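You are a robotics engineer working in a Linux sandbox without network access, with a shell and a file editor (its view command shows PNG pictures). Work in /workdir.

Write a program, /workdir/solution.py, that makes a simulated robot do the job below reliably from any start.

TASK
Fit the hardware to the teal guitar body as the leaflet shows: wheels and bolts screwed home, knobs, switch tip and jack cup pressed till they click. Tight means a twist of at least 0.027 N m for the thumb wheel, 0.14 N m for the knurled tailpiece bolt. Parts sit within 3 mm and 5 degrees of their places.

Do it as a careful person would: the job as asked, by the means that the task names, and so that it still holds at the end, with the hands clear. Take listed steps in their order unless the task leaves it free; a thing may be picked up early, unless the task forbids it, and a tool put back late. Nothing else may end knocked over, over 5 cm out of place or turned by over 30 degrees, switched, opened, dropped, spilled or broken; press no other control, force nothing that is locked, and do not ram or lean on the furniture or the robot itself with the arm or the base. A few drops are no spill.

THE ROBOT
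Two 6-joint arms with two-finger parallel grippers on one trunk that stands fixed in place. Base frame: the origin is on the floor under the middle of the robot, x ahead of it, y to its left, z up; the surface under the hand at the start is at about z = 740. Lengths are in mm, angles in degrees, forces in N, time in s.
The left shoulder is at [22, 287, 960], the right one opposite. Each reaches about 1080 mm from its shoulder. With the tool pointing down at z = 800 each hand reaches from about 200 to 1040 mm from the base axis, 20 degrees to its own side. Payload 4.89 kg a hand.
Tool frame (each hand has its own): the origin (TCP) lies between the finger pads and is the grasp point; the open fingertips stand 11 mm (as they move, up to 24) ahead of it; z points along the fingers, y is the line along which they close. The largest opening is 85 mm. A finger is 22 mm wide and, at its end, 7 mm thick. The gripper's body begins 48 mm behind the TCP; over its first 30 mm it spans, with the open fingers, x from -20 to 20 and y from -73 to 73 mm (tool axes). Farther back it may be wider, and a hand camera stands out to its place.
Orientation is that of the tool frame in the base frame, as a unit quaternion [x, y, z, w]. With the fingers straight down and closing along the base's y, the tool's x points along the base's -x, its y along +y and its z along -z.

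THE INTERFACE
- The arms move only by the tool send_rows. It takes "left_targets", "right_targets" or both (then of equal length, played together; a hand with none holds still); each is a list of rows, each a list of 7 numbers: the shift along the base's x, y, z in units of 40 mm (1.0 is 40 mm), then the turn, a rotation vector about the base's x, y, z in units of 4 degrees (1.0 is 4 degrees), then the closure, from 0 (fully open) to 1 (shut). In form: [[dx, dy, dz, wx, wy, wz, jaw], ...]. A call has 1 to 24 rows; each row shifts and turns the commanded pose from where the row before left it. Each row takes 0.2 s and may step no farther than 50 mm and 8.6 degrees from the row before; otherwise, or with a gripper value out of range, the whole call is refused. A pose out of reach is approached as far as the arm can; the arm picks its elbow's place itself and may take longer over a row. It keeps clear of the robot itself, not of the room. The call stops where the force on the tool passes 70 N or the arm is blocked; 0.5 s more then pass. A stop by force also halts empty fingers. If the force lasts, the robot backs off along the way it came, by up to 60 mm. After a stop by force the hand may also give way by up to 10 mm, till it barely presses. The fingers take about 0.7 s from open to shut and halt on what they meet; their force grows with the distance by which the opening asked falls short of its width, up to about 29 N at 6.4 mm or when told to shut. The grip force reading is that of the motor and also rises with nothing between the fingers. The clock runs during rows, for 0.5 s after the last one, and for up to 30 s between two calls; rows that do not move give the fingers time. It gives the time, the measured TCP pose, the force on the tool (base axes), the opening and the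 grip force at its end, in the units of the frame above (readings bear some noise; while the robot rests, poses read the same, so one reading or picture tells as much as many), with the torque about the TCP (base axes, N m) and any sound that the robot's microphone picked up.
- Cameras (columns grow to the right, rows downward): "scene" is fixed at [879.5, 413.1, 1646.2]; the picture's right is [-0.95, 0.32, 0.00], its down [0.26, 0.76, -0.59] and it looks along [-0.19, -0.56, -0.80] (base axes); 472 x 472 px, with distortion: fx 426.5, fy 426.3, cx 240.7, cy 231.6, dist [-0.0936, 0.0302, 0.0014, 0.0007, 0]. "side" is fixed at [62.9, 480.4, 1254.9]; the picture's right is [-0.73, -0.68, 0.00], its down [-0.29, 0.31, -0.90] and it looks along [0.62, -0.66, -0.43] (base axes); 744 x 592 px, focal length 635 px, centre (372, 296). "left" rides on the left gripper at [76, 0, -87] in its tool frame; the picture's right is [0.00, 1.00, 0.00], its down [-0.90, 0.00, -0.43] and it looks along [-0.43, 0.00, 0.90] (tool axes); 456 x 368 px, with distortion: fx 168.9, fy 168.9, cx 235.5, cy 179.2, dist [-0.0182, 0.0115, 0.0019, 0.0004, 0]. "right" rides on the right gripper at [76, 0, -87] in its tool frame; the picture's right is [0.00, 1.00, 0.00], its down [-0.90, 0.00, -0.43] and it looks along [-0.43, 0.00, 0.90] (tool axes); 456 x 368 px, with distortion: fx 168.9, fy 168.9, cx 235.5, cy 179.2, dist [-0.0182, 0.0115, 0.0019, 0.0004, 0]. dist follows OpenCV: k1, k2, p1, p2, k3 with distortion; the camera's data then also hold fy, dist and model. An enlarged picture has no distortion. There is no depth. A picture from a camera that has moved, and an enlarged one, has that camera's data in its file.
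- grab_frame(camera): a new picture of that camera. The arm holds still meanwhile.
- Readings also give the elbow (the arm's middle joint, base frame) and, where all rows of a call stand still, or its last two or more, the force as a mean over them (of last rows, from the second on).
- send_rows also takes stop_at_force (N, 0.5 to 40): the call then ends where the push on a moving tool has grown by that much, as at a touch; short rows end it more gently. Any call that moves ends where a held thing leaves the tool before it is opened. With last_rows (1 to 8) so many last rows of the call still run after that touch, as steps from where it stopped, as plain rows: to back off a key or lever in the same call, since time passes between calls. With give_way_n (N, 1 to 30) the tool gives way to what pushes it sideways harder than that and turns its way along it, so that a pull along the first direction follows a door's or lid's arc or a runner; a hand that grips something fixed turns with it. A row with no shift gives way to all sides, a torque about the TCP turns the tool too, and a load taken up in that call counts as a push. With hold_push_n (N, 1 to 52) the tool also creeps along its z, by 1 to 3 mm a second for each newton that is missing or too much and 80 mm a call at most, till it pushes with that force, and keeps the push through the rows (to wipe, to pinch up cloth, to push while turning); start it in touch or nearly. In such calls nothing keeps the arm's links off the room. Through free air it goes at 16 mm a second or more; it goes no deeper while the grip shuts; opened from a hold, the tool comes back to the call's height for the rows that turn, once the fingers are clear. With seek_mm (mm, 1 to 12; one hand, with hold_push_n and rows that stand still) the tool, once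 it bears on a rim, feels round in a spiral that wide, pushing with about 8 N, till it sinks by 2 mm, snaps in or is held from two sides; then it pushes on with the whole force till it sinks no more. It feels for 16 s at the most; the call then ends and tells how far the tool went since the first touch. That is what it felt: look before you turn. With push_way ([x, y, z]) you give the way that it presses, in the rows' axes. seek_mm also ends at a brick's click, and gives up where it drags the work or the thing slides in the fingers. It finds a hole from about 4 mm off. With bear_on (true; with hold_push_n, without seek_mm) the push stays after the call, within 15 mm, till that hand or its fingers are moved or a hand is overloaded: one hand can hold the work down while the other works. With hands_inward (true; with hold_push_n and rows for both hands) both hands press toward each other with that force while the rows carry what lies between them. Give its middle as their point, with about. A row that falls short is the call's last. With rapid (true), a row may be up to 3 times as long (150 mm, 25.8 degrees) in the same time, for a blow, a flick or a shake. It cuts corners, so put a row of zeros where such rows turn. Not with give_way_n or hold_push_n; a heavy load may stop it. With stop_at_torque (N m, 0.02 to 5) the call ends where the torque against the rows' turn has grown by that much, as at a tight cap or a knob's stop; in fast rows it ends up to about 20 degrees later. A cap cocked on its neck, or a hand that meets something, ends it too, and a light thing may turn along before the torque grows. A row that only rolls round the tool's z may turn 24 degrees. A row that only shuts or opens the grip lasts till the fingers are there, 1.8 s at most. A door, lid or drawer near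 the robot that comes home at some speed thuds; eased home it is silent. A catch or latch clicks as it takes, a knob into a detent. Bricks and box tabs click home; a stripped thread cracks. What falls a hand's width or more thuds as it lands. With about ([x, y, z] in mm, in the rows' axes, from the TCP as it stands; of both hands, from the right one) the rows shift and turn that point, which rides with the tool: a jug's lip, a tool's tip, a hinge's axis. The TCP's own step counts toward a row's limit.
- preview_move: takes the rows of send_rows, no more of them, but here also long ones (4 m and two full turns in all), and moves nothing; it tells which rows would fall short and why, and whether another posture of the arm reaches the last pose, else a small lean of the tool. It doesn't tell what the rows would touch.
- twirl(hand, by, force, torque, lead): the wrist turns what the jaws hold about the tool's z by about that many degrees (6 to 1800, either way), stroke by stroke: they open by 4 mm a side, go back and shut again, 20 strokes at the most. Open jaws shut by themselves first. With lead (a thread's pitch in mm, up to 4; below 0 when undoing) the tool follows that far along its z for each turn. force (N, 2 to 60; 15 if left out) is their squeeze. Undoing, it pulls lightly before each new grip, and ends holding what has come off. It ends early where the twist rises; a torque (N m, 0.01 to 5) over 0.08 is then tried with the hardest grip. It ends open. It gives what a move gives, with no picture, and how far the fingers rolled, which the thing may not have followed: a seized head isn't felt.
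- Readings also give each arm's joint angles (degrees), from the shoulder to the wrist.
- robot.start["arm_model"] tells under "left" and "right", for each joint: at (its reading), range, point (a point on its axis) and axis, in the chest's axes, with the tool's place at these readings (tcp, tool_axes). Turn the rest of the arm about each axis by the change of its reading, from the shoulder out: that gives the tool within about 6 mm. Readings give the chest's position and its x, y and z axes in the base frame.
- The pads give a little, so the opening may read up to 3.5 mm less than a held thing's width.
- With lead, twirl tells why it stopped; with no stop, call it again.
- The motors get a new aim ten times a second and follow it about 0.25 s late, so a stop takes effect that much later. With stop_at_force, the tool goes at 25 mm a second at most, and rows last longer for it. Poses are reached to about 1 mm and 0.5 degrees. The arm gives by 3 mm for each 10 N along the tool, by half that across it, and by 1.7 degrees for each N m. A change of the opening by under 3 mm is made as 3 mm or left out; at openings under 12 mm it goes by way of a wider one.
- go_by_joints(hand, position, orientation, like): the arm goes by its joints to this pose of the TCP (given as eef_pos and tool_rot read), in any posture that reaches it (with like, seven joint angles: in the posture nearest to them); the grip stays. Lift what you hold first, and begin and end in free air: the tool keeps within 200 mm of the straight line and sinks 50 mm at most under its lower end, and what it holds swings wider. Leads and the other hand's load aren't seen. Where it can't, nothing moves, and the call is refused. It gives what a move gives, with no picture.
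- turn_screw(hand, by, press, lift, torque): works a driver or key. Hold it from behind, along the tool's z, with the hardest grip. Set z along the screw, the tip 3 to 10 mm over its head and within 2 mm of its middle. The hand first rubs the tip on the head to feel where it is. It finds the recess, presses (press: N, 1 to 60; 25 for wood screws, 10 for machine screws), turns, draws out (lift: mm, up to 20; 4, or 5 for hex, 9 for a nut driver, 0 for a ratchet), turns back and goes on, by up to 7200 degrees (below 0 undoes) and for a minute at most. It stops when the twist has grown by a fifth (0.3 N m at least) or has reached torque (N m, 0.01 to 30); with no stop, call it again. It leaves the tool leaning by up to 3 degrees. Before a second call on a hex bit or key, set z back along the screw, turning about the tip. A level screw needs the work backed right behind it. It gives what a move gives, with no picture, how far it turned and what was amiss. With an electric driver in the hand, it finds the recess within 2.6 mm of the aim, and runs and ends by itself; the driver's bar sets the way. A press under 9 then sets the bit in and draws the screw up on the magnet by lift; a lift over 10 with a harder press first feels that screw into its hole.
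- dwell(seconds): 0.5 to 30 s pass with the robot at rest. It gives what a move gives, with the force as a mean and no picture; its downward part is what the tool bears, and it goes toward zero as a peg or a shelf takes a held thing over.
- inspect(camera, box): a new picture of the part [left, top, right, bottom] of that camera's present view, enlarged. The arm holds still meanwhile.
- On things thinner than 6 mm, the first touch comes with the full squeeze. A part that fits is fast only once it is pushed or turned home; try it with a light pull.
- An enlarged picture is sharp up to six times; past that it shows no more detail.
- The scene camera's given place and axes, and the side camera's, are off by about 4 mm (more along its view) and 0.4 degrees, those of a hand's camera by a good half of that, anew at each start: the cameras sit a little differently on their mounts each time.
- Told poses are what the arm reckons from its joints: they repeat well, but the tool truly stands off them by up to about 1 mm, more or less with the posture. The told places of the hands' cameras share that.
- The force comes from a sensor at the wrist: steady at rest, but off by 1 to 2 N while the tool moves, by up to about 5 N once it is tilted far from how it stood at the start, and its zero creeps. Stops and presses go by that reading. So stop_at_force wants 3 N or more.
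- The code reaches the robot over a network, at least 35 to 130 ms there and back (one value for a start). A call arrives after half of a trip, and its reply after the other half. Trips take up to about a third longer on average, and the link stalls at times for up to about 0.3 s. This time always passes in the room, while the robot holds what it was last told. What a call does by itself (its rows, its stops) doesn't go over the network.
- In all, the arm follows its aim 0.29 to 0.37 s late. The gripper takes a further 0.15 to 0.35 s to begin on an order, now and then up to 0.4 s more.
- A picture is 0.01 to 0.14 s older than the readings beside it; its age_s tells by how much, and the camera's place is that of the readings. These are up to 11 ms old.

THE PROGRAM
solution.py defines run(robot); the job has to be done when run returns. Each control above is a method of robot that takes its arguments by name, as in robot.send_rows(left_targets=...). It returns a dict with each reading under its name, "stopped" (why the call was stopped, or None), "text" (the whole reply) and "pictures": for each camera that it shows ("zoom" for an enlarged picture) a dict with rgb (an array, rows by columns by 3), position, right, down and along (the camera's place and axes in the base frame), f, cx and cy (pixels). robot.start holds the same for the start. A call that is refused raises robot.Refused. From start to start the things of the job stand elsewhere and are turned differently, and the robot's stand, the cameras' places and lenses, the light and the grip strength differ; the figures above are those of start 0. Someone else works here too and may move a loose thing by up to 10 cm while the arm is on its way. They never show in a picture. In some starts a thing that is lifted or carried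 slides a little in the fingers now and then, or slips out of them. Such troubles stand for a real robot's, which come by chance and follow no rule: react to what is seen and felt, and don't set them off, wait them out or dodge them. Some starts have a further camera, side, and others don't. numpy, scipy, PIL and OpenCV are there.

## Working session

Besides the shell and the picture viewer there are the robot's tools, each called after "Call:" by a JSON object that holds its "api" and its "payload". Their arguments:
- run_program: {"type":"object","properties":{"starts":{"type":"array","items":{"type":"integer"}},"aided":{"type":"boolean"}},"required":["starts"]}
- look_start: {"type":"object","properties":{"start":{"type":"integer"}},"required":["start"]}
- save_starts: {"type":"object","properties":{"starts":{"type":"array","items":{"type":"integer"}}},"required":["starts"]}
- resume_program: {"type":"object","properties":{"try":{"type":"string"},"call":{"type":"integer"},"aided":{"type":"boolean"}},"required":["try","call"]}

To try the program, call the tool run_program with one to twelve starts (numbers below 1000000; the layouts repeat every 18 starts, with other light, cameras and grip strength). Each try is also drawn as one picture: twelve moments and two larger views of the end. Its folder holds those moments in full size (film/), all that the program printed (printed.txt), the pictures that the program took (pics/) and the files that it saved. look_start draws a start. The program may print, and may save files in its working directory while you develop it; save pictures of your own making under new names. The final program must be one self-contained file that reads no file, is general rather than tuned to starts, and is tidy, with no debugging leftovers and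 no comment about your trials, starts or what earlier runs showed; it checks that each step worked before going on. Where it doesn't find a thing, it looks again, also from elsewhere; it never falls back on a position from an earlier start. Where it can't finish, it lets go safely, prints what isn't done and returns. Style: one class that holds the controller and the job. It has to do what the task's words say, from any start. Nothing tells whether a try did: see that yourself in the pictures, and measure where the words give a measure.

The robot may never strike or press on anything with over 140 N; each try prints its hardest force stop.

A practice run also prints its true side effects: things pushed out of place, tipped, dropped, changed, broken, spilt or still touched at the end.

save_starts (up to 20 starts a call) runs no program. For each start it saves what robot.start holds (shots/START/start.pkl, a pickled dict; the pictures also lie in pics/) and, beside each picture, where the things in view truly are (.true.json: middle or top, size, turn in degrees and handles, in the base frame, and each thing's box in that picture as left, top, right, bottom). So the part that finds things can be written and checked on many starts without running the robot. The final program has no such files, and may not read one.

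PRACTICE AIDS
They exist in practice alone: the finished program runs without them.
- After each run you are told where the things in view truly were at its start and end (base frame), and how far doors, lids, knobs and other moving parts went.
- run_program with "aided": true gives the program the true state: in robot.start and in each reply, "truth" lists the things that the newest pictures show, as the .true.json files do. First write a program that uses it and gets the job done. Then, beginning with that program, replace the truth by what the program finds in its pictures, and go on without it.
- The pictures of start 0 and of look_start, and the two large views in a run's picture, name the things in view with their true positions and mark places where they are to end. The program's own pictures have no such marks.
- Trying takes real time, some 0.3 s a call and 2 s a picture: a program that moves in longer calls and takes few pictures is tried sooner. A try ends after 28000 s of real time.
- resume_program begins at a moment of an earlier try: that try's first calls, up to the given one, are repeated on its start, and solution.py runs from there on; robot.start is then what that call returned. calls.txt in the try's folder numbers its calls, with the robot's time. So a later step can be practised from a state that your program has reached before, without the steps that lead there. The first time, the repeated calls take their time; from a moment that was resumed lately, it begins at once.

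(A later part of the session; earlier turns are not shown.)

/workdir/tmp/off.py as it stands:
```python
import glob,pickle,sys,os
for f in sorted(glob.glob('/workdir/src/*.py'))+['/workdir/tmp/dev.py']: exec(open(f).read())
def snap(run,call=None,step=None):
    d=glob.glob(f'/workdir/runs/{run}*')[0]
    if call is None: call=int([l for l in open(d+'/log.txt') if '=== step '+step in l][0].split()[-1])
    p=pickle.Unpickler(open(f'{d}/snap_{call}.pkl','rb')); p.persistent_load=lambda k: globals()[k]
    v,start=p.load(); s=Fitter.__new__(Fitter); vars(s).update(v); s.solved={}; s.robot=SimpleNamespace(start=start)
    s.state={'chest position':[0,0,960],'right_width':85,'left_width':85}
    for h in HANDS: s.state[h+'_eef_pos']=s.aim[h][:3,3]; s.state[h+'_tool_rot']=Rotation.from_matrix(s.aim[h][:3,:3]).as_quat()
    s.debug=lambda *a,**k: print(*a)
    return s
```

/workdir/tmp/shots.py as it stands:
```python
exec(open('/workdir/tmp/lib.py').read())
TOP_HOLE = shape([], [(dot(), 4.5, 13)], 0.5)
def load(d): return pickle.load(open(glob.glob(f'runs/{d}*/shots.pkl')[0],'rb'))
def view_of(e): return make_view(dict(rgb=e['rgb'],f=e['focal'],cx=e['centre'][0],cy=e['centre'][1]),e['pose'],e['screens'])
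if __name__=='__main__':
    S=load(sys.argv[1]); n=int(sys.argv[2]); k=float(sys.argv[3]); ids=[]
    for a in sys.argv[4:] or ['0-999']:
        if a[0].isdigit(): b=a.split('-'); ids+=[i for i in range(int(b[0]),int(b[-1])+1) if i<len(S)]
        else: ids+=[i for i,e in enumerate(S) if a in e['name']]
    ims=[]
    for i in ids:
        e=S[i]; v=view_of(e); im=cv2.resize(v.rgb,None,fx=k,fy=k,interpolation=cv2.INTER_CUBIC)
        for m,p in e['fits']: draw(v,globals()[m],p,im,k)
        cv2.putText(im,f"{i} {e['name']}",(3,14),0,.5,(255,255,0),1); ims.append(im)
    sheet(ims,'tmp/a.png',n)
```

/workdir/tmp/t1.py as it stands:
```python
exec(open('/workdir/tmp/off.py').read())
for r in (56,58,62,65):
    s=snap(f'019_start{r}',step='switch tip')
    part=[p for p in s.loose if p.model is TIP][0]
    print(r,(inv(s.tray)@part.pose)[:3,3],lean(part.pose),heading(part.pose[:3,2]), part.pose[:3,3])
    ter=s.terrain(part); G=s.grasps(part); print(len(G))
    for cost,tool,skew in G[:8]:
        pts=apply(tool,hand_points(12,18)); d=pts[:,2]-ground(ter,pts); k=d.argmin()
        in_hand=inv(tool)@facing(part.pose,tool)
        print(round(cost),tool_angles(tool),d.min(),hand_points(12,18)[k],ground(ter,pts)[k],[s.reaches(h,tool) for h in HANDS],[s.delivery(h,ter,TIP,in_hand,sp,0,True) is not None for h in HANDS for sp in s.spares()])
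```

View /workdir/tmp/a.png

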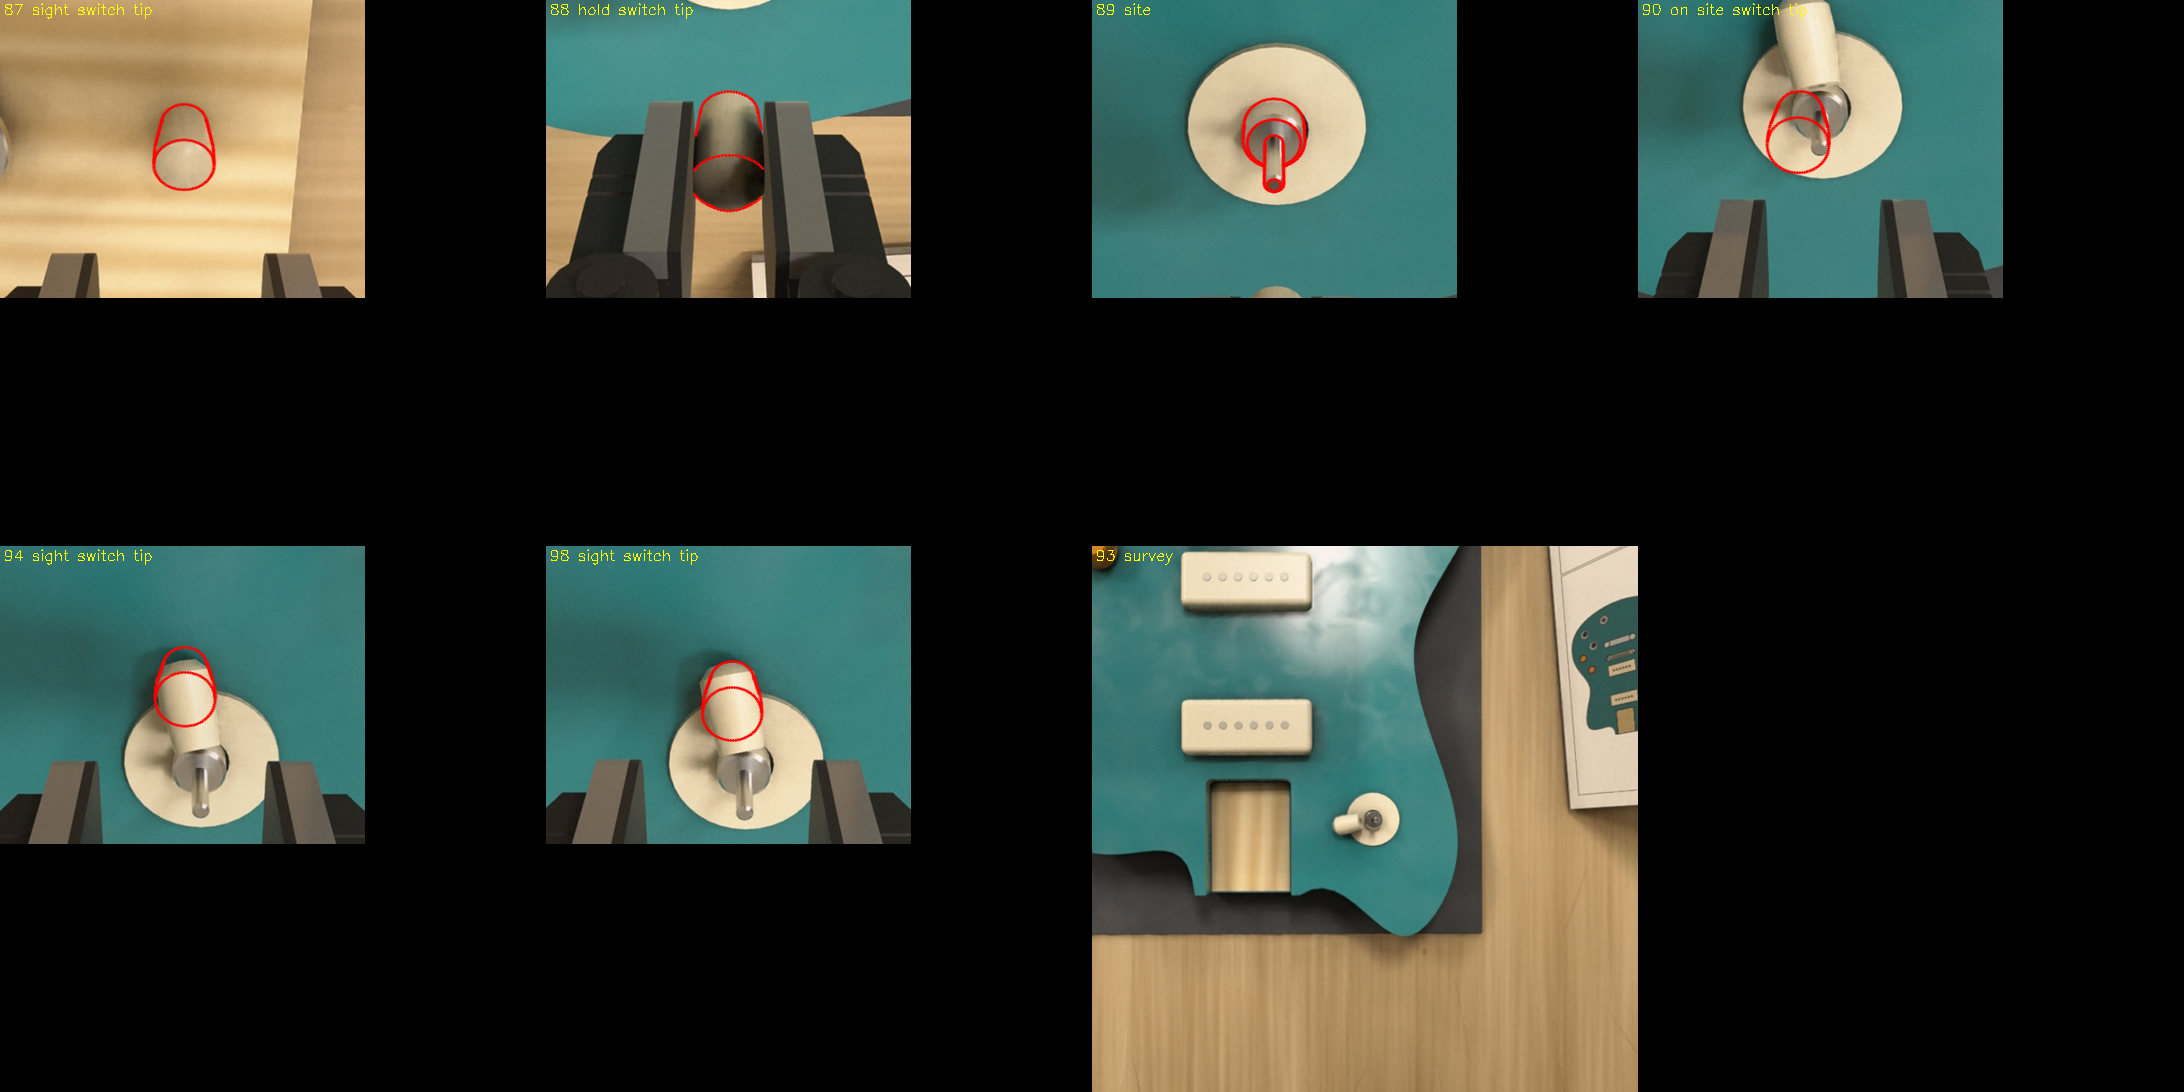

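```bash
cd /workdir; sed -i 's#^for f in sorted(glob.glob(./workdir/src/\*.py.))+\[./workdir/tmp/dev.py.\]: exec(open(f).read())#exec("".join(open(f).read() for f in sorted(glob.glob("/workdir/src/*.py"))+["/workdir/tmp/dev.py"]))#' tmp/off.py; python tmp/t1.py; sed -n '/step switch tip 0/,/step switch tip 1/p' runs/019_start64/log.txt | cut -c1-260; grep -n -i "tip" runs/01[0-2]*/printed.txt | head -20
```

```text
56 [-90.18 -38.17   4.92] 82.70694577542875 8.959450914868844 [722.83 107.48 760.92]
4
61 [ 8.96 55.    0.  ] -1.5746128218388549 [-70.   0. -72.] 765.93756 [False, False] [True, True, True, True, True, True, True, True]
63 [ 8.96 50.   -0.  ] 1.694108285757011 [-11.     6.5   23.89] 756.0 [False, False] [True, True, True, True, True, True, True, True]
65 [ 8.96 45.    0.  ] 1.694108285757011 [-11.     6.5   23.89] 756.0 [False, False] [False, False, False, False, False, False, False, False]
67 [ 8.96 40.    0.  ] 1.694108285757011 [-11.     6.5   23.89] 756.0 [False, np.True_] [False, False, False, False, False, False, False, False]
58 [-89.02 -30.58   4.21] 81.7797657173985 117.9431489452454 [674.04  14.26 760.21]
6
67 [117.94  55.     0.  ] -8.622813151611126 [-11.   -16.    14.89] 771.0 [np.True_, np.True_] [True, True, True, True, True, True, True, True]
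68 [-62.06 -45.     0.  ] -7.421040048091527 [11.   16.   14.89] 771.0 [np.True_, np.True_] [False, False, False, False, False, False, False, False]
69 [117.94  50.    -0.  ] -7.999912591591624 [-11.   -16.    14.89] 771.0 [np.True_, np.True_] [True, True, True, True, True, True, True, True]
70 [-62.06 -40.     0.  ] -6.890601090699647 [11.   16.   14.89] 771.0 [np.True_, np.True_] [False, False, False, False, False, False, False, False]
71 [117.94  45.     0.  ] -7.421040048091527 [-11.   -16.    14.89] 771.0 [np.True_, np.True_] [False, False, False, False, False, False, False, False]
73 [117.94  40.     0.  ] -6.890601090699647 [-11.   -16.    14.89] 771.0 [np.True_, np.True_] [False, False, False, False, False, False, False, False]
62 [-52.49  12.95   4.83] 81.62639677469308 -84.61367454127694 [759.55 157.34 760.83]
6
65 [-84.61  55.     0.  ] -20.4603682105934 [-70.   0. -72.] 785.0 [np.True_, np.True_] [True, True, True, True, True, True, True, True]
67 [-84.61  50.     0.  ] -10.690533358355424 [-70.   0. -72.] 785.0 [np.True_, np.True_] [True, True, True, True, True, True, True, True]
69 [-84.61  45.     0.  ] -1.045806747134975 [-70.   0. -72.] 785.0 [np.True_, np.True_] [False, False, False, False, False, False, False, False]
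69 [ 95.39 -45.     0.  ] -30.744291556969984 [110.   0. -70.] 785.0 [np.True_, np.True_] [False, False, False, False, False, False, False, False]
71 [-84.61  40.     0.  ] 1.8707918618462145 [-11.     6.5   23.89] 756.0 [np.True_, np.True_] [False, False, False, False, False, False, False, False]
71 [ 95.39 -40.     0.  ] -18.843183843788097 [110.   0. -70.] 785.0 [np.True_, np.True_] [False, False, False, False, False, False, False, False]
65 [48.91 24.78  4.49] 85.71840687320632 -171.95653988989946 [861.6  168.29 760.49]
2
68 [  8.04 -45.     0.  ] -3.0804025432720437 [110.   0. -70.] 756.0 [np.True_, np.True_] [False, False, False, False, False, False, False, False]
70 [  8.04 -40.     0.  ] 0.5346808755441543 [11.    6.5  23.89] 756.0 [np.True_, np.True_] [False, False, False, False, False, False, False, False]
 === step switch tip 0 call 662
 plan right [  0. -10.   0.] [781.84 170.55 788.41] 26.0 False
  #663 t1120/4 r 1  [792.7, -318.3, 848.5] [0.2, -0.1, -0.1] F[1.0, 0.7, -0.5] Tz-0.01 w40.8 g0.0 
  #664 t1124/4 r 16  [781.4, 170.3, 833.3] [-0.1, -10.0, -0.2] F[0.1, 0.4, 0.4] Tz-0.02 w25.9 g0.2 
    off [-0.44 -0.25 -0.11] [-0.22  0.02 -0.13]
[87] sight switch tip [-0.13  0.16 -0.08] 0.0 [np.float64(0.54)]
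  #666 t1126/1 r 2  [781.6, 171.1, 802.4] [-0.1, -10.0, -0.2] F[-0.3, 1.3, 0.4] Tz-0.02 w25.9 g0.0 
  #667 t1128/2 r 5 {'stop_at_force': 5} [781.9, 171.2, 788.1] [-0.1, -10.0, -0.2] F[0.2, 0.3, 0.1] Tz-0.01 w25.9 g0.1 
  #668 t1129/2 r 1  [781.9, 171.1, 788.1] [-0.3, -10.1, 0.3] F[0.5, 0.7, 0.0] Tz-0.01 w12.0 g26.8 
  #669 t1130/2 r 4  [781.9, 171.1, 813.3] [-0.3, -10.1, 0.3] F[0.0, -0.3, -0.3] Tz-0.02 w12.0 g26.7 
  #670 t1135/8 r 16  [802.8, -319.2, 857.0] [-0.3, -10.1, 0.3] F[-0.3, 0.9, 0.0] Tz-0.02 w12.0 g26.7 
    off [ 0.3   0.09 -0.2 ] [-0.   -0.   -0.34]
    slid [ 0.89  0.1  -0.5 ] [ 0.31  2.29 -0.01] 0.81 0.8
[88] hold switch tip [ 0.7   0.11 -0.12] [0.14 1.18 0.  ] 0.8
[89] site [-0.47 -0.2   0.  ] 0.0 0.72
  #673 t1136/4 r 2  [789.3, -319.6, 842.6] [0.3, -11.1, 0.1] F[0.5, 0.1, 0.1] Tz-0.01 w12.0 g27.1 
  #674 t1139/9 r 7 {'stop_at_force': 4} [789.4, -319.7, 835.0] [0.3, -11.1, 0.1] F[0.7, 0.4, 0.8] Tz-0.01 w12.0 g26.9 stopped in row 7 (rightF's lin
 foot switch tip 17.75
  #675 t1140/4 r 1  [789.4, -319.7, 835.1] [0.3, -11.1, 0.1] F[0.4, 0.0, -0.2] Tz0.0 w17.9 g0.0 
  #676 t1142/2 r 4  [793.7, -318.9, 865.2] [0.0, 0.0, 0.2] F[0.8, 0.9, -0.1] Tz-0.02 w17.9 g0.0 
    off [0.14 0.27 0.04] [0.23 0.   0.  ]
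[90] on site switch tip [-2.75 -4.46  9.03] 0.0 0.3
 TROUBLE it is not on its site
 === step switch tip 1 call 677
```

```bash
cd /workdir; for d in runs/016_start5* runs/01[78]* runs/019*; do echo "== $d"; grep -n -e "left the tool" -e TROUBLE -e "=== step" $d/log.txt | grep -B1 -e "left the tool" -e TROUBLE | grep -v -e '^--' | grep -v -e "switch tip" -e "no way to take" | cut -c1-230 | head -14; done
```

```text
== runs/016_start54
59: === step pickup 0
66:  #58 t119/2 r 1  [803.7, -473.4, 779.0] [38.2, 35.1, 0.3] F[2.1, 2.3, 1.0] Tz0.08 w35.3 g31.7 stopped in row 1 (right hand): the held thing left the tool; the commanded pose is now the measured one
137: === step thumb wheel 0
162:  #140 t380/2 r 2  [672.8, -120.3, 843.7] [40.5, 0.3, -0.2] F[0.3, -0.4, 0.9] Tz0.02 w4.1 g0.0 stopped in row 2 (right hand): the held thing left the tool; the commanded pose is now the measured one
163: TROUBLE the arm was stopped (stopped in row 2 (right hand): the held thing left the tool; the commanded pose is now the measured one)
164: === step thumb wheel 1
173:  #149 t437/2 r 2  [671.1, -119.9, 842.9] [39.7, -0.7, 0.2] F[0.1, 0.1, 0.0] Tz0.02 w6.5 g1.9 stopped in row 2 (right hand): the held thing left the tool; the commanded pose is now the measured one
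174: TROUBLE the arm was stopped (stopped in row 2 (right hand): the held thing left the tool; the commanded pose is now the measured one)
189: === step thumb wheel 0
193: TROUBLE it is no longer there
194: === step thumb wheel 1
216:  #184 t658/2 r 2  [744.9, -119.6, 843.5] [39.9, 0.8, 0.5] F[0.8, 0.1, 0.4] Tz0.0 w4.1 g0.1 stopped in row 2 (right hand): the held thing left the tool; the commanded pose is now the measured one
217: TROUBLE the arm was stopped (stopped in row 2 (right hand): the held thing left the tool; the commanded pose is now the measured one)
218: === step thumb wheel 2
== runs/016_start55
110: === step thumb wheel 0
127:  #110 t347/3 r 2  [672.3, -269.8, 842.5] [30.3, -0.0, 0.6] F[-0.1, 0.8, -0.7] Tz-0.01 w4.0 g0.0 stopped in row 2 (right hand): the held thing left the tool; the commanded pose is now the measured one
128: TROUBLE the arm was stopped (stopped in row 2 (right hand): the held thing left the tool; the commanded pose is now the measured one)
129: === step thumb wheel 1
139:  #120 t382/2 r 2  [669.9, -270.3, 842.1] [-64.7, 0.1, 0.1] F[0.1, 0.4, -0.1] Tz0.0 w4.0 g0.1 stopped in row 2 (right hand): the held thing left the tool; the commanded pose is now the measured one
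140: TROUBLE the arm was stopped (stopped in row 2 (right hand): the held thing left the tool; the commanded pose is now the measured one)
154: === step thumb wheel 0
158: TROUBLE it is no longer there
159: === step thumb wheel 1
181:  #154 t636/2 r 2  [743.7, -269.0, 842.9] [0.5, 0.3, -0.3] F[0.0, 0.8, 0.1] Tz-0.02 w3.6 g0.0 stopped in row 2 (right hand): the held thing left the tool; the commanded pose is now the measured one
182: TROUBLE the arm was stopped (stopped in row 2 (right hand): the held thing left the tool; the commanded pose is now the measured one)
230: === step tailpiece bolt 0
251: TROUBLE it is not on its site
252: === step tailpiece bolt 1
== runs/016_start56
59: === step pickup 0
78: TROUBLE it is no longer there
79: === step pickup 1
105: TROUBLE it is no longer there
106: === step pickup 2
140: TROUBLE it is nowhere to be seen
141: === step pickup 3
174: TROUBLE it is nowhere to be seen
175: === step pickup 4
208: TROUBLE it is nowhere to be seen
209: === step pickup 5
242: TROUBLE it is nowhere to be seen
== runs/016_start57
121: === step thumb wheel 0
144:  #123 t270/3 r 2  [726.4, -221.5, 847.3] [29.2, 1.3, -0.1] F[-0.4, 0.2, 0.4] Tz-0.02 w4.0 g0.1 stopped in row 2 (right hand): the held thing left the tool; the commanded pose is now the measured one
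145: TROUBLE the arm was stopped (stopped in row 2 (right hand): the held thing left the tool; the commanded pose is now the measured one)
161: === step thumb wheel 0
165: TROUBLE it is no longer there
166: === step thumb wheel 1
187:  #158 t604/2 r 2  [802.6, -219.9, 844.6] [-18.1, 2.6, 0.2] F[0.5, -0.1, 0.2] Tz0.0 w3.5 g0.1 stopped in row 2 (right hand): the held thing left the tool; the commanded pose is now the measured one
188: TROUBLE the arm was stopped (stopped in row 2 (right hand): the held thing left the tool; the commanded pose is now the measured one)
203: === step bridge 0
211:  #178 t662/2 r 14  [743.9, -351.2, 840.8] [-24.7, -20.5, -0.4] F[0.8, 0.1, 0.0] Tz-0.01 w0.0 g35.5 stopped in row 8 (right hand): the held thing left the tool; the commanded pose is now the measured one
212: TROUBLE the arm was stopped (stopped in row 8 (right hand): the held thing left the tool; the commanded pose is now the measured one)
213: === step bridge 1
229: TROUBLE the fingers did not close on it
230: === step bridge 2
== runs/017_start55
== runs/018_start55
== runs/019_start56
74: === step pickup 0 call 52
90: TROUBLE the fingers did not close on it
91: === step pickup 1 call 65
103: TROUBLE it is no longer there
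== runs/019_start58
75: === step pickup 0 call 53
81: TROUBLE it is no longer there
82: === step pickup 1 call 56
95: TROUBLE there is no clear way
96: === step pickup 2 call 66
104: TROUBLE there is no clear way
105: === step pickup 3 call 70
114: TROUBLE there is no clear way
115: === step pickup 0 call 75
153: TROUBLE there is no clear way
154: === step pickup 1 call 133
198: TROUBLE there is no clear way
199: === step pickup 2 call 195
243: TROUBLE there is no clear way
== runs/019_start59
105: === step pickup 0 call 73
116:  #82 t167/2 r 24  [797.5, -518.4, 837.7] [132.7, 34.9, -0.3] F[2.2, -1.5, -2.3] Tz-0.09 w11.1 g1.8 stopped in row 4 (right hand): the held thing left the tool; the commanded pose is now the measured one
117: TROUBLE the arm was stopped (stopped in row 4 (right hand): the held thing left the tool; the commanded pose is now the measured one)
438: === step tailpiece 0 call 333
440: TROUBLE there is no clear way
441: === step tailpiece 1 call 333
450: TROUBLE there is no clear way
451: === step tailpiece 2 call 338
460: TROUBLE there is no clear way
461: === step tailpiece 3 call 343
470: TROUBLE there is no clear way
471: === step tailpiece bolt 0 call 348
485: TROUBLE its site is not to be seen
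486: === step tailpiece bolt 1 call 357
== runs/019_start60
96: === step pickup 0 call 67
122:  #87 t180/3 r 7  [712.2, -299.3, 861.4] [0.0, -0.1, -0.1] F[0.1, -0.6, 0.7] Tz0.01 w0.0 g28.0 stopped in row 6 (right hand): the held thing left the tool; the commanded pose is now the measured one
123: TROUBLE the arm was stopped (stopped in row 6 (right hand): the held thing left the tool; the commanded pose is now the measured one)
165: === step thumb wheel 0 call 116
189:  #134 t246/3 r 4  [755.6, -112.0, 834.2] [0.1, 0.2, 0.1] F[-0.6, -1.1, -0.7] Tz-0.02 w0.0 g31.1 stopped in row 4 (right hand): the held thing left the tool; the commanded pose is now the measured one
190: TROUBLE the arm was stopped (stopped in row 4 (right hand): the held thing left the tool; the commanded pose is now the measured one)
820: === step switch ring 0 call 623
833: TROUBLE there is no place to set it down
834: === step switch ring 1 call 631
843: TROUBLE there is no place to set it down
844: === step switch ring 2 call 636
849: TROUBLE there is no place to set it down
850: === step switch ring 3 call 639
854: TROUBLE there is no place to set it down
== runs/019_start61
368: === step tailpiece 0 call 280
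370: TROUBLE there is no clear way
371: === step tailpiece 1 call 280
380: TROUBLE there is no clear way
381: === step tailpiece 2 call 285
390: TROUBLE there is no clear way
391: === step tailpiece 3 call 290
400: TROUBLE there is no clear way
401: === step tailpiece bolt 0 call 295
415: TROUBLE its site is not to be seen
416: === step tailpiece bolt 1 call 304
426: TROUBLE its site is not to be seen
427: === step tailpiece bolt 2 call 310
455: TROUBLE its site is not to be seen
== runs/019_start62
112: === step pickup 0 call 79
121:  #86 t166/2 r 4  [987.8, -429.8, 804.6] [-24.5, -24.9, -0.0] F[0.1, -0.4, -0.9] Tz0.01 w24.4 g0.0 stopped in row 4 (right hand): the held thing left the tool; the commanded pose is now the measured one
122: TROUBLE the arm was stopped (stopped in row 4 (right hand): the held thing left the tool; the commanded pose is now the measured one)
724: === step orange knob 0 call 563
729: TROUBLE it is no longer there
== runs/019_start64
892: TROUBLE it is not on its site
909: TROUBLE it is no longer there
926: TROUBLE it is no longer there
969: TROUBLE it is nowhere to be seen
== runs/019_start65
```

```bash
cd /workdir; for d in runs/019*; do echo "== $d"; grep -h -e "   slid" -e " hold " $d/log.txt | paste - - | sed 's/np.float64//g; s/  */ /g' | awk '{print}' | python -c "
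import sys,re
for l in sys.stdin:
    a,b=l.split('\t'); v=[float(x) for x in re.findall(r'-?\d+\.\d*',b)]
    if max(map(abs,v[:3]))>1.2 or max(map(abs,v[3:6]))>3 or v[6]<.6: print(l.strip())
"; done
```

```text
== runs/019_start56
slid [-1.88 0.11 0.03] [-0.03 0.04 1.74] 0.91 0.91	[29] hold pickup [-1.85 -0.05 0.01] [-0.41 -0.03 1.74] 0.91
slid [1.86 0.06 0.07] [-0.09 -0.2 -0.64] 0.69 0.69	[51] hold tailpiece [1.86 0.06 0.07] [-0.09 -0.2 -0.64] 0.69
slid [-0.2 -0.06 -0.19] [ 0.2 -0.22 -0. ] 0.59 0.59	[77] hold black knob [-0.19 -0.06 -0.2 ] [ 0.21 -0.22 -0. ] 0.59
== runs/019_start58
slid [ 3.02 -0.03 -0.24] [-0.03 -0.55 0.07] 0.67 0.68	[88] hold tailpiece [ 4.28 -0.09 -0.23] [-0.27 -0.13 0.12] 0.68
== runs/019_start59
slid [ 0.16 -0.03 -3.78] [-0.07 -0.69 0.16] 0.89 0.47	[18] hold pickup [ 0.16 -0.03 -3.78] [-0.07 -0.69 0.16] 0.89
slid [-1.31 0.06 -0.11] [ 0.07 -0.05 0.55] 0.9 0.9	[26] hold pickup [-1.31 0.16 -0.12] [ 0.32 -0.07 0.55] 0.9
== runs/019_start60
slid [ 0.43 0.24 -1.52] [ 0.02 -0.48 -0.1 ] 0.92 0.92	[16] hold pickup [ 0.43 0.24 -1.52] [ 0.02 -0.48 -0.1 ] 0.92
slid [ 1.09 -0.11 1.9 ] [ 0.05 -12.39 0.01] 0.38 0.34	[86] hold switch ring [ 1.38 -0.07 -0.08] [ 0.16 -0.49 0. ] 0.34
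slid [ 1.09 -0.12 1.89] [ 0.06 -12.27 0.01] 0.38 0.35	[88] hold switch ring [ 1.34 -0.11 -0.03] [ 0.13 -0.37 -0. ] 0.35
== runs/019_start61
== runs/019_start62
slid [ 2.61 -0.29 -4.04] [ 0.03 -4.28 0.23] 0.88 0.68	[41] hold tailpiece [ 2.61 -0.29 -4.04] [ 0.03 -4.28 0.23] 0.88
== runs/019_start64
slid [-1.29 0.15 -0.17] [ 0.05 -2.49 -0.57] 0.83 0.74	[48] hold tailpiece [-1.29 0.15 -0.17] [ 0.05 -2.49 -0.57] 0.83
slid [ 1.47 0.16 -0.24] [ 0.12 -1.95 0. ] 0.79 0.79	[59] hold tailpiece bolt [ 1.29 0.15 -0.21] [ 0.1 -1.6 0. ] 0.79
== runs/019_start65
slid [ 0.79 -0.14 -2.02] [-0.01 -4.34 0.49] 0.91 0.83	[46] hold tailpiece [ 0.79 -0.14 -2.02] [-0.01 -4.34 0.49] 0.91
slid [-0.19 0.13 0.13] [0.09 0.16 0. ] 0.59 0.59	[82] hold black knob [-0.19 0.13 0.13] [0.07 0.16 0. ] 0.59
```

```bash
cd /workdir; sed -n '74,112p' runs/019_start56/log.txt | cut -c1-220; echo; sed -n '105,135p' runs/019_start59/log.txt | cut -c1-220; echo;  sed -n '108,135p;180,205p' runs/019_start60/log.txt | cut -c1-220; echo; sed -n '112,135p' runs/019_start62/log.txt | cut -c1-220
```

```text
 === step pickup 0 call 52
 plan right [56.18 30.   -0.  ] [ 867.71 -486.95  779.58] 85 True
  #53 t119/28 l 15  [480.1, 420.3, 999.7] [0.1, -0.1, -0.0] F[0.4, 0.0, 0.2] Tz0.0 w85.2 g0.1 
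  #54 t123/5 r 16  [867.3, -487.1, 825.1] [56.0, 29.8, -0.0] F[-0.2, 0.0, 1.0] Tz-0.02 w84.8 g0.0 
    off [-0.41 -0.15  0.52] [ 0.14 -0.12 -0.12]
[15] sight pickup [ 0.35 -0.24  0.53] 0.0 [np.float64(0.96)]
  #56 t124/1 r 2  [868.2, -487.0, 794.6] [56.0, 30.0, -0.1] F[0.5, -0.3, 1.7] Tz-0.06 w84.8 g0.1 
  #57 t126/2 r 5 {'stop_at_force': 5} [868.3, -486.9, 780.5] [56.0, 29.8, -0.2] F[0.0, -0.5, 1.7] Tz-0.04 w84.8 g0.1 
  #58 t128/4 r 1  [869.2, -487.0, 786.4] [56.0, 30.0, -0.4] F[-1.1, 0.1, 12.1] Tz-0.16 w40.8 g25.8 
  #59 t131/3 r 1  [869.4, -486.4, 787.5] [56.0, 29.9, -0.2] F[0.1, -0.6, 1.0] Tz-0.05 w48.0 g0.1 
  #60 t133/3 r 1  [869.5, -486.3, 787.8] [56.0, 29.9, -0.2] F[0.5, -0.2, 1.6] Tz-0.07 w38.4 g27.0 
  #61 t134/2 r 1  [869.5, -486.5, 786.8] [56.0, 29.9, -0.2] F[0.0, -0.5, 0.9] Tz-0.05 w45.2 g0.1 
  #62 t136/3 r 1  [869.0, -486.1, 787.5] [56.0, 30.1, -0.0] F[0.3, -0.2, 1.1] Tz-0.07 w38.0 g25.8 
  #63 t138/2 r 1  [869.0, -486.1, 787.5] [56.0, 30.1, -0.0] F[0.2, -0.4, 1.0] Tz-0.05 w45.2 g0.0 
  #64 t140/3 r 1  [869.1, -486.1, 787.6] [56.0, 30.1, -0.0] F[0.3, -0.5, 1.2] Tz-0.08 w38.0 g26.3 
  #65 t141/3 r 1  [869.1, -486.1, 787.6] [56.0, 30.1, -0.0] F[0.0, -0.4, 1.2] Tz-0.05 w85.2 g0.2 
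 TROUBLE the fingers did not close on it
 === step pickup 1 call 65
  #66 t143/1 r 3  [868.1, -486.7, 820.6] [56.0, 30.1, -0.0] F[0.2, -0.6, 0.9] Tz-0.1 w85.2 g0.0 
  #67 t146/4 r 13  [787.1, -173.0, 1096.3] [0.1, 0.3, 0.0] F[-0.3, -0.4, -0.4] Tz-0.06 w85.2 g0.0 
    off [ 0.09 -0.39  0.78] [-0.    0.34  0.11]
[16] body [-0.02 -0.53  0.63] -0.11 0.78 0.81
  #69 t151/5 r 9  [759.5, -162.3, 845.8] [0.1, -0.3, -0.2] F[0.0, 0.5, 0.2] Tz0.01 w41.6 g0.0 
    off [-0.21  0.14  0.3 ] [-0.23 -0.34  0.11]
[17] on site pickup [ -4.03   0.58 -19.99] -0.0 0.46
 plan right [56.17 30.    0.  ] [ 868.06 -487.19  780.11] 85 True
  #71 t159/6 r 12  [868.1, -487.2, 825.0] [55.9, 30.0, -0.1] F[0.2, 0.1, 1.0] Tz-0.05 w85.2 g0.1 
    off [ 0.04 -0.01 -0.11] [-0.03 -0.09 -0.21]
[18] sight pickup [-3.53  7.96  0.03] 0.0 [np.float64(0.11)]
 TROUBLE it is no longer there
 === step pickup 2 call 72
  #73 t160/1 r 3  [868.2, -487.1, 865.4] [56.0, 30.0, -0.1] F[0.1, -0.3, 0.9] Tz-0.06 w85.2 g0.0 
  #74 t164/3 r 13  [787.4, -172.9, 1095.7] [0.2, -0.0, 0.1] F[-0.4, 0.1, -0.4] Tz-0.03 w85.2 g0.0 
    off [0.45 0.24 0.18] [0.11 0.   0.23]
[19] body [-0.12  0.12  0.42] -0.11 0.79 0.82
  #76 t169/4 r 9  [759.5, -162.3, 846.0] [0.2, -0.0, 0.1] F[-0.2, 0.3, 0.3] Tz-0.02 w40.8 g0.0 
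    off [-0.1   0.02  0.5 ] [0.11 0.   0.23]
[20] on site pickup [ -3.8   0.3 -20.1] -0.0 0.46
  #78 t172/4 r 11  [800.0, -430.5, 1059.4] [-45.1, -20.2, 0.1] F[-0.2, 0.5, 0.5] Tz-0.05 w85.2 g0.0 

 === step pickup 0 call 73
 plan right [139.96  35.     0.  ] [ 804.84 -543.    779.58] 67.12 True
  #74 t152/3 r 1  [610.8, -212.3, 846.3] [0.1, 0.0, -0.1] F[0.0, 0.2, -0.3] Tz-0.01 w41.1 g0.1 
  #75 t157/6 r 24  [804.9, -543.8, 849.2] [139.9, 35.0, -0.0] F[2.1, -0.4, -1.8] Tz-0.12 w67.3 g0.1 
  #76 t159/1 r 2  [804.9, -543.3, 824.2] [139.9, 35.0, -0.0] F[1.7, -0.7, -2.1] Tz-0.07 w67.3 g0.0 
    off [ 0.06 -0.3  -0.38] [-0.01 -0.05 -0.05]
[21] sight pickup [0.47 0.68 0.22] 0.0 [np.float64(0.94)]
  #78 t160/1 r 2  [805.2, -542.6, 793.6] [139.9, 35.0, -0.0] F[2.2, -0.6, -1.4] Tz-0.1 w67.3 g0.1 
  #79 t162/3 r 5 {'stop_at_force': 5} [805.4, -542.7, 779.7] [139.9, 35.0, -0.0] F[1.9, -0.5, -2.1] Tz-0.08 w67.3 g0.1 
  #80 t164/3 r 1  [805.8, -542.6, 781.6] [139.8, 35.2, -0.1] F[1.8, -0.7, 1.4] Tz-0.09 w35.1 g43.4 
  #81 t166/2 r 4  [805.6, -542.7, 803.8] [139.8, 35.1, -0.0] F[1.5, -0.5, -3.6] Tz-0.09 w35.1 g43.4 
  #82 t167/2 r 24  [797.5, -518.4, 837.7] [132.7, 34.9, -0.3] F[2.2, -1.5, -2.3] Tz-0.09 w11.1 g1.8 stopped in row 4 (right hand): the held thing left the tool; the commanded pose is now the measured one
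 TROUBLE the arm was stopped (stopped in row 4 (right hand): the held thing left the tool; the commanded pose is now the measured one)
 === step pickup 1 call 82
  #83 t168/1 r 1  [797.5, -517.9, 837.8] [132.7, 34.9, -0.3] F[2.2, -1.2, -2.3] Tz-0.09 w16.6 g0.1 
  #84 t170/1 r 3  [797.7, -518.2, 877.1] [132.7, 34.9, -0.3] F[2.2, -1.2, -2.3] Tz-0.1 w16.6 g0.1 
  #85 t175/6 r 24  [637.2, -222.1, 1095.7] [-0.2, 0.1, -0.1] F[0.0, 0.1, -0.1] Tz0.0 w85.1 g0.0 
    off [0.41 0.3  0.08] [-0.11  0.11 -0.23]
[22] body [-0.67 -1.01  1.08] 0.27 0.73 0.8
  #87 t181/6 r 9  [609.8, -309.7, 845.5] [-0.2, 0.2, -0.1] F[0.1, 0.3, -0.2] Tz0.01 w41.1 g0.0 
    off [-0.31 -0.49  0.  ] [-0.11  0.23 -0.23]
[23] on site pickup [ -4.9    0.83 -19.55] -0.08 0.45
  #89 t185/5 r 16  [796.9, -484.7, 1068.9] [-89.9, -10.1, -0.0] F[0.7, 0.1, -0.5] Tz-0.04 w85.1 g0.0 
    off [-0.4  -0.04 -0.72] [-0.06  0.01  0.08]
[24] survey [ 797.5 -518.4  740. ]
 enter pickup [ 800.04 -552.61  753.83] 0.0 1.85
 plan right [133.66  35.     0.  ] [ 794.87 -547.2   779.39] 67.12 True
  #94 t195/9 r 24  [610.0, -215.0, 995.7] [-16.7, 4.6, 0.3] F[0.1, 0.4, 0.6] Tz0.02 w67.3 g0.0 
  #95 t200/7 r 24  [610.2, -214.4, 844.1] [134.0, 35.2, 0.3] F[1.8, -1.2, -1.9] Tz-0.07 w67.3 g0.1 
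  #96 t204/4 r 13  [795.0, -546.8, 823.9] [134.0, 35.0, 0.5] F[1.5, -0.5, -2.1] Tz-0.07 w67.3 g0.1 
    off [ 0.13  0.4  -0.49] [-0.24  0.28  0.03]

    slid [0.76 0.15 0.06] [-0.06 -0.18 -0.26] 0.9 0.9
[20] hold pickup [0.8  0.14 0.04] [-0.07 -0.21 -0.27] 0.9
  #77 t164/2 r 3  [747.9, -112.0, 836.8] [-0.0, -25.1, 0.1] F[0.3, 0.0, -0.3] Tz0.03 w34.9 g37.7 
  #78 t167/4 r 9 {'stop_at_force': 3} [747.7, -111.6, 826.4] [-0.0, -25.1, 0.1] F[-0.3, -1.0, 1.2] Tz0.09 w34.9 g37.7 stopped in row 9 (rightF's lin
  #79 t168/2 r 1  [747.8, -111.6, 826.4] [-0.0, -25.1, 0.1] F[0.3, -0.4, 1.1] Tz0.06 w41.0 g0.1 
 plan right [-0.24 -0.    0.  ] [ 755.3  -111.37  822.4 ] 49.0 False
  #80 t169/1 r 1  [747.6, -111.7, 849.1] [-0.0, -25.1, 0.1] F[0.5, -1.3, 0.4] Tz0.09 w41.0 g0.0 
  #81 t171/2 r 6  [755.3, -111.2, 867.3] [-0.0, 0.1, -0.1] F[-0.1, -1.4, 0.2] Tz-0.01 w49.3 g0.0 
    off [-0.    0.17 -0.1 ] [-0.11  0.11  0.24]
[21] sight pickup [-0.44 -0.32 -0.14] 0.0 [np.float64(0.98)]
  #83 t173/1 r 2  [755.2, -112.1, 836.4] [-0.5, -0.0, -0.1] F[-0.4, -0.6, 1.3] Tz0.01 w49.3 g0.1 
  #84 t174/2 r 5 {'stop_at_force': 5} [754.9, -112.0, 822.0] [-0.5, -0.0, -0.1] F[-0.5, -1.2, 1.8] Tz0.01 w49.3 g0.2 
  #85 t176/3 r 1  [754.9, -112.0, 822.0] [-0.5, -0.0, -0.1] F[-0.8, -1.0, 1.8] Tz0.02 w34.9 g37.5 
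  #86 t178/3 r 4  [754.7, -111.8, 847.1] [-0.5, -0.0, -0.1] F[-0.2, -0.6, -1.0] Tz0.0 w34.9 g38.0 
  #87 t180/3 r 7  [712.2, -299.3, 861.4] [0.0, -0.1, -0.1] F[0.1, -0.6, 0.7] Tz0.01 w0.0 g28.0 stopped in row 6 (right hand): the held thing left the tool; the commanded pose is now the measured one
 TROUBLE the arm was stopped (stopped in row 6 (right hand): the held thing left the tool; the commanded pose is now the measured one)
 === step pickup 1 call 87
  #88 t181/1 r 1  [712.4, -298.8, 861.3] [0.0, -0.1, -0.2] F[0.0, 0.0, 0.5] Tz0.01 w6.1 g0.1 
  #89 t182/2 r 3  [712.3, -298.8, 900.9] [0.0, -0.1, -0.2] F[-0.3, -1.4, 0.5] Tz0.01 w6.1 g0.0 
  #90 t185/2 r 7  [736.6, -271.6, 1096.0] [0.0, 0.0, -0.2] F[-0.3, -1.0, 0.2] Tz0.01 w85.3 g0.0 
    off [0.13 0.42 0.28] [-0.23  0.   -0.  ]
[22] body [-0.04 -0.12  0.2 ] -0.07 0.75 0.86
  #92 t190/5 r 9  [710.2, -358.5, 845.7] [0.0, -0.1, -0.1] F[-0.4, -0.6, 0.7] Tz0.01 w41.0 g0.0 
    off [ 0.22 -0.36  0.2 ] [-0.11 -0.11 -0.  ]
[23] on site pickup [ -4.25  -0.09 -19.32] -0.01 0.48
  #94 t193/3 r 8  [736.5, -299.1, 1070.2] [0.0, -0.1, -0.1] F[-0.9, -1.1, 0.4] Tz0.0 w85.3 g0.1 
    off [ 0.39  0.2  -0.37] [-0.11 -0.11 -0.  ]
[24] survey [ 712.2 -299.3  740. ]
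  #127 t238/3 r 1  [762.1, -112.3, 810.8] [0.0, -0.3, -0.1] F[-0.2, -1.2, 1.1] Tz0.0 w26.3 g0.0 
 plan right [0. 0. 0.] [ 755.45 -112.13  809.39] 34.0 False
  #128 t239/2 r 2  [762.0, -112.3, 848.0] [0.0, -0.3, -0.1] F[-0.4, -0.3, -0.7] Tz0.0 w26.3 g0.1 
  #129 t240/2 r 2  [755.4, -111.8, 854.3] [0.1, -0.3, -0.1] F[0.8, -1.1, 1.0] Tz-0.02 w34.6 g0.0 
    off [-0.05  0.33 -0.09] [-0.11 -0.34  0.11]
[33] sight thumb wheel [-0.32  0.11  0.13] 0.0 [np.float64(0.72)]
  #131 t242/2 r 2  [755.5, -111.9, 823.8] [0.0, 0.2, 0.1] F[0.2, -0.9, 1.6] Tz-0.01 w34.6 g0.1 
  #132 t243/2 r 5 {'stop_at_force': 5} [755.5, -111.8, 809.9] [0.1, 0.2, 0.1] F[-0.2, -0.6, 0.9] Tz-0.01 w34.6 g0.0 
  #133 t245/3 r 1  [755.5, -111.8, 809.9] [0.1, 0.2, 0.1] F[-0.1, -0.4, 1.2] Tz-0.02 w19.4 g37.9 
  #134 t246/3 r 4  [755.6, -112.0, 834.2] [0.1, 0.2, 0.1] F[-0.6, -1.1, -0.7] Tz-0.02 w0.0 g31.1 stopped in row 4 (right hand): the held thing left the tool; the commanded pose is now the measured one
 TROUBLE the arm was stopped (stopped in row 4 (right hand): the held thing left the tool; the commanded pose is now the measured one)
 === step thumb wheel 1 call 134
  #135 t247/2 r 1  [755.6, -112.0, 834.3] [0.1, 0.2, 0.1] F[-0.7, -1.1, -0.9] Tz-0.02 w6.1 g0.0 
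  #136 t249/2 r 3  [755.3, -111.8, 874.1] [0.0, 0.2, 0.1] F[0.4, -1.1, 0.3] Tz-0.01 w6.1 g0.1 
  #137 t251/3 r 9  [736.4, -271.9, 1095.7] [0.1, -0.1, 0.2] F[-0.9, 0.8, 0.2] Tz-0.01 w85.3 g0.0 
    off [-0.04  0.24 -0.02] [ 0.23 -0.11  0.11]
[34] body [ 0.16 -0.05  0.35] -0.02 0.77 0.81
  #139 t257/6 r 9  [672.4, -220.0, 842.2] [0.1, 0.1, 0.1] F[-0.7, -0.6, 0.5] Tz0.01 w25.9 g0.2 
    off [-0.96  0.17 -0.1 ] [0.11 0.11 0.11]
[35] on site thumb wheel [ 5.05 -4.88 11.84] 0.0 0.01
  #141 t260/3 r 9  [779.7, -111.9, 1069.5] [0.1, 0.1, 0.1] F[0.2, -1.4, -0.1] Tz-0.02 w85.3 g0.1 
    off [ 0.19  0.1  -1.07] [0.11 0.11 0.11]
[36] survey [ 755.6 -112.   740. ]
 enter thumb wheel [ 755.49 -110.3   787.37] 0.0 1.7
 plan right [0. 0. 0.] [ 755.49 -110.3   809.25] 34.0 False
  #146 t263/4 r 8  [755.7, -110.4, 854.3] [0.0, -0.3, -0.1] F[-0.4, -0.5, 0.7] Tz0.0 w34.6 g0.1 

 === step pickup 0 call 79
 plan right [-24.43 -25.     0.  ] [ 987.62 -429.98  779.77] 49.0 True
  #80 t156/2 r 1  [759.6, -163.0, 846.6] [0.1, 0.0, 0.0] F[0.3, 0.3, -1.1] Tz-0.01 w41.1 g0.0 
  #81 t159/3 r 12  [987.2, -430.3, 824.8] [-24.5, -24.8, 0.1] F[1.1, -0.1, -0.1] Tz-0.01 w49.2 g0.0 
    off [-0.42 -0.32  0.03] [ 0.13  0.14 -0.04]
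[21] sight pickup [ 0.02 -0.56  0.03] 0.0 [np.float64(0.95)]
  #83 t161/1 r 2  [987.6, -430.2, 793.6] [-24.5, -24.8, 0.1] F[0.7, 0.1, -1.0] Tz-0.03 w49.2 g0.0 
  #84 t162/3 r 5 {'stop_at_force': 5} [987.7, -429.9, 779.9] [-24.5, -24.8, 0.1] F[0.4, -0.6, -0.8] Tz0.03 w49.2 g0.1 
  #85 t165/3 r 1  [987.8, -430.2, 779.8] [-24.5, -24.8, 0.1] F[0.6, -0.9, -1.1] Tz0.03 w34.8 g39.3 
  #86 t166/2 r 4  [987.8, -429.8, 804.6] [-24.5, -24.9, -0.0] F[0.1, -0.4, -0.9] Tz0.01 w24.4 g0.0 stopped in row 4 (right hand): the held thing left the tool; the commanded pose is now the measured one
 TROUBLE the arm was stopped (stopped in row 4 (right hand): the held thing left the tool; the commanded pose is now the measured one)
 === step pickup 1 call 86
  #87 t168/2 r 1  [987.8, -429.9, 804.5] [-24.5, -24.9, -0.0] F[0.2, -0.5, -0.7] Tz0.01 w30.7 g0.1 
  #88 t169/1 r 3  [987.6, -430.1, 844.3] [-24.5, -24.9, 0.1] F[1.0, -0.5, -0.8] Tz-0.01 w30.7 g0.0 
  #89 t172/4 r 13  [785.4, -173.3, 1095.2] [0.1, 0.0, 0.0] F[0.2, 0.0, -0.6] Tz0.0 w85.1 g0.0 
    off [-0.53 -0.42 -0.22] [-0.    0.    0.11]
[22] body [-0.27  0.28  0.51] -0.19 0.76 0.84
  #91 t178/5 r 9  [759.0, -258.4, 845.2] [0.1, 0.2, 0.0] F[1.0, 0.0, -0.3] Tz0.02 w41.1 g0.1 
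    off [ 0.04 -0.29 -0.3 ] [-0.    0.23  0.11]
[23] on site pickup [ -3.41  -0.3  -19.77] -0.07 0.47
 === step thumb wheel 0 call 92
 plan right [-15.   0.   0.] [779.48 119.48 788.32] 34.0 False
  #93 t181/4 r 12  [778.9, 120.1, 832.9] [-15.1, 0.2, 0.1] F[0.4, 0.6, -0.3] Tz0.0 w34.4 g0.0 
    off [-0.58  0.62 -0.42] [ 0.14  0.21 -0.06]
```

```bash
cd /workdir; sed -n '820,835p' runs/019_start60/log.txt | cut -c1-220; python tmp/shots.py 019_start60 4 1.0 85-88
```

```text
 === step switch ring 0 call 623
 plan right [0. 0. 0.] [682.11  44.73 784.64] 49.0 False
  #624 t1077/3 r 7  [682.7, 44.6, 829.6] [0.0, 0.0, -0.1] F[-1.4, -1.1, 0.8] Tz0.01 w49.0 g0.1 
    off [ 0.59 -0.13 -0.04] [-0.11  0.   -0.  ]
[85] sight switch ring [ 0.17  0.54 -0.08] 0.0 [np.float64(0.94)]
  #626 t1079/1 r 2  [682.4, 45.4, 798.3] [0.0, 0.0, -0.1] F[-1.9, -0.8, 0.7] Tz0.0 w49.0 g0.1 
  #627 t1080/2 r 5 {'stop_at_force': 5} [682.4, 45.2, 784.8] [0.0, 0.0, 0.0] F[-1.3, -0.3, 1.2] Tz0.02 w49.0 g0.1 
  #628 t1082/2 r 1  [682.4, 45.2, 784.8] [0.0, 0.0, 0.0] F[-1.6, -0.4, 1.3] Tz0.01 w34.9 g37.9 
  #629 t1084/3 r 4  [682.3, 44.9, 809.2] [0.0, 0.0, 0.0] F[-1.2, 0.1, -0.4] Tz-0.02 w34.9 g38.1 
  #630 t1088/8 r 18  [805.3, -420.7, 845.5] [0.0, 0.0, -0.1] F[-0.8, -0.8, 0.9] Tz0.01 w34.9 g38.1 
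    off [-0.11 -0.48 -0.14] [-0.11  0.    0.02]
    slid [ 1.09 -0.11  1.9 ] [  0.05 -12.39   0.01] 0.38 0.34
[86] hold switch ring [ 1.38 -0.07 -0.08] [ 0.16 -0.49  0.  ] 0.34
 TROUBLE there is no place to set it down
 === step switch ring 1 call 631
  #632 t1090/3 r 3  [805.1, -420.4, 885.2] [0.0, 0.0, 0.0] F[-0.8, -0.7, 0.1] Tz-0.02 w34.9 g38.3 
```

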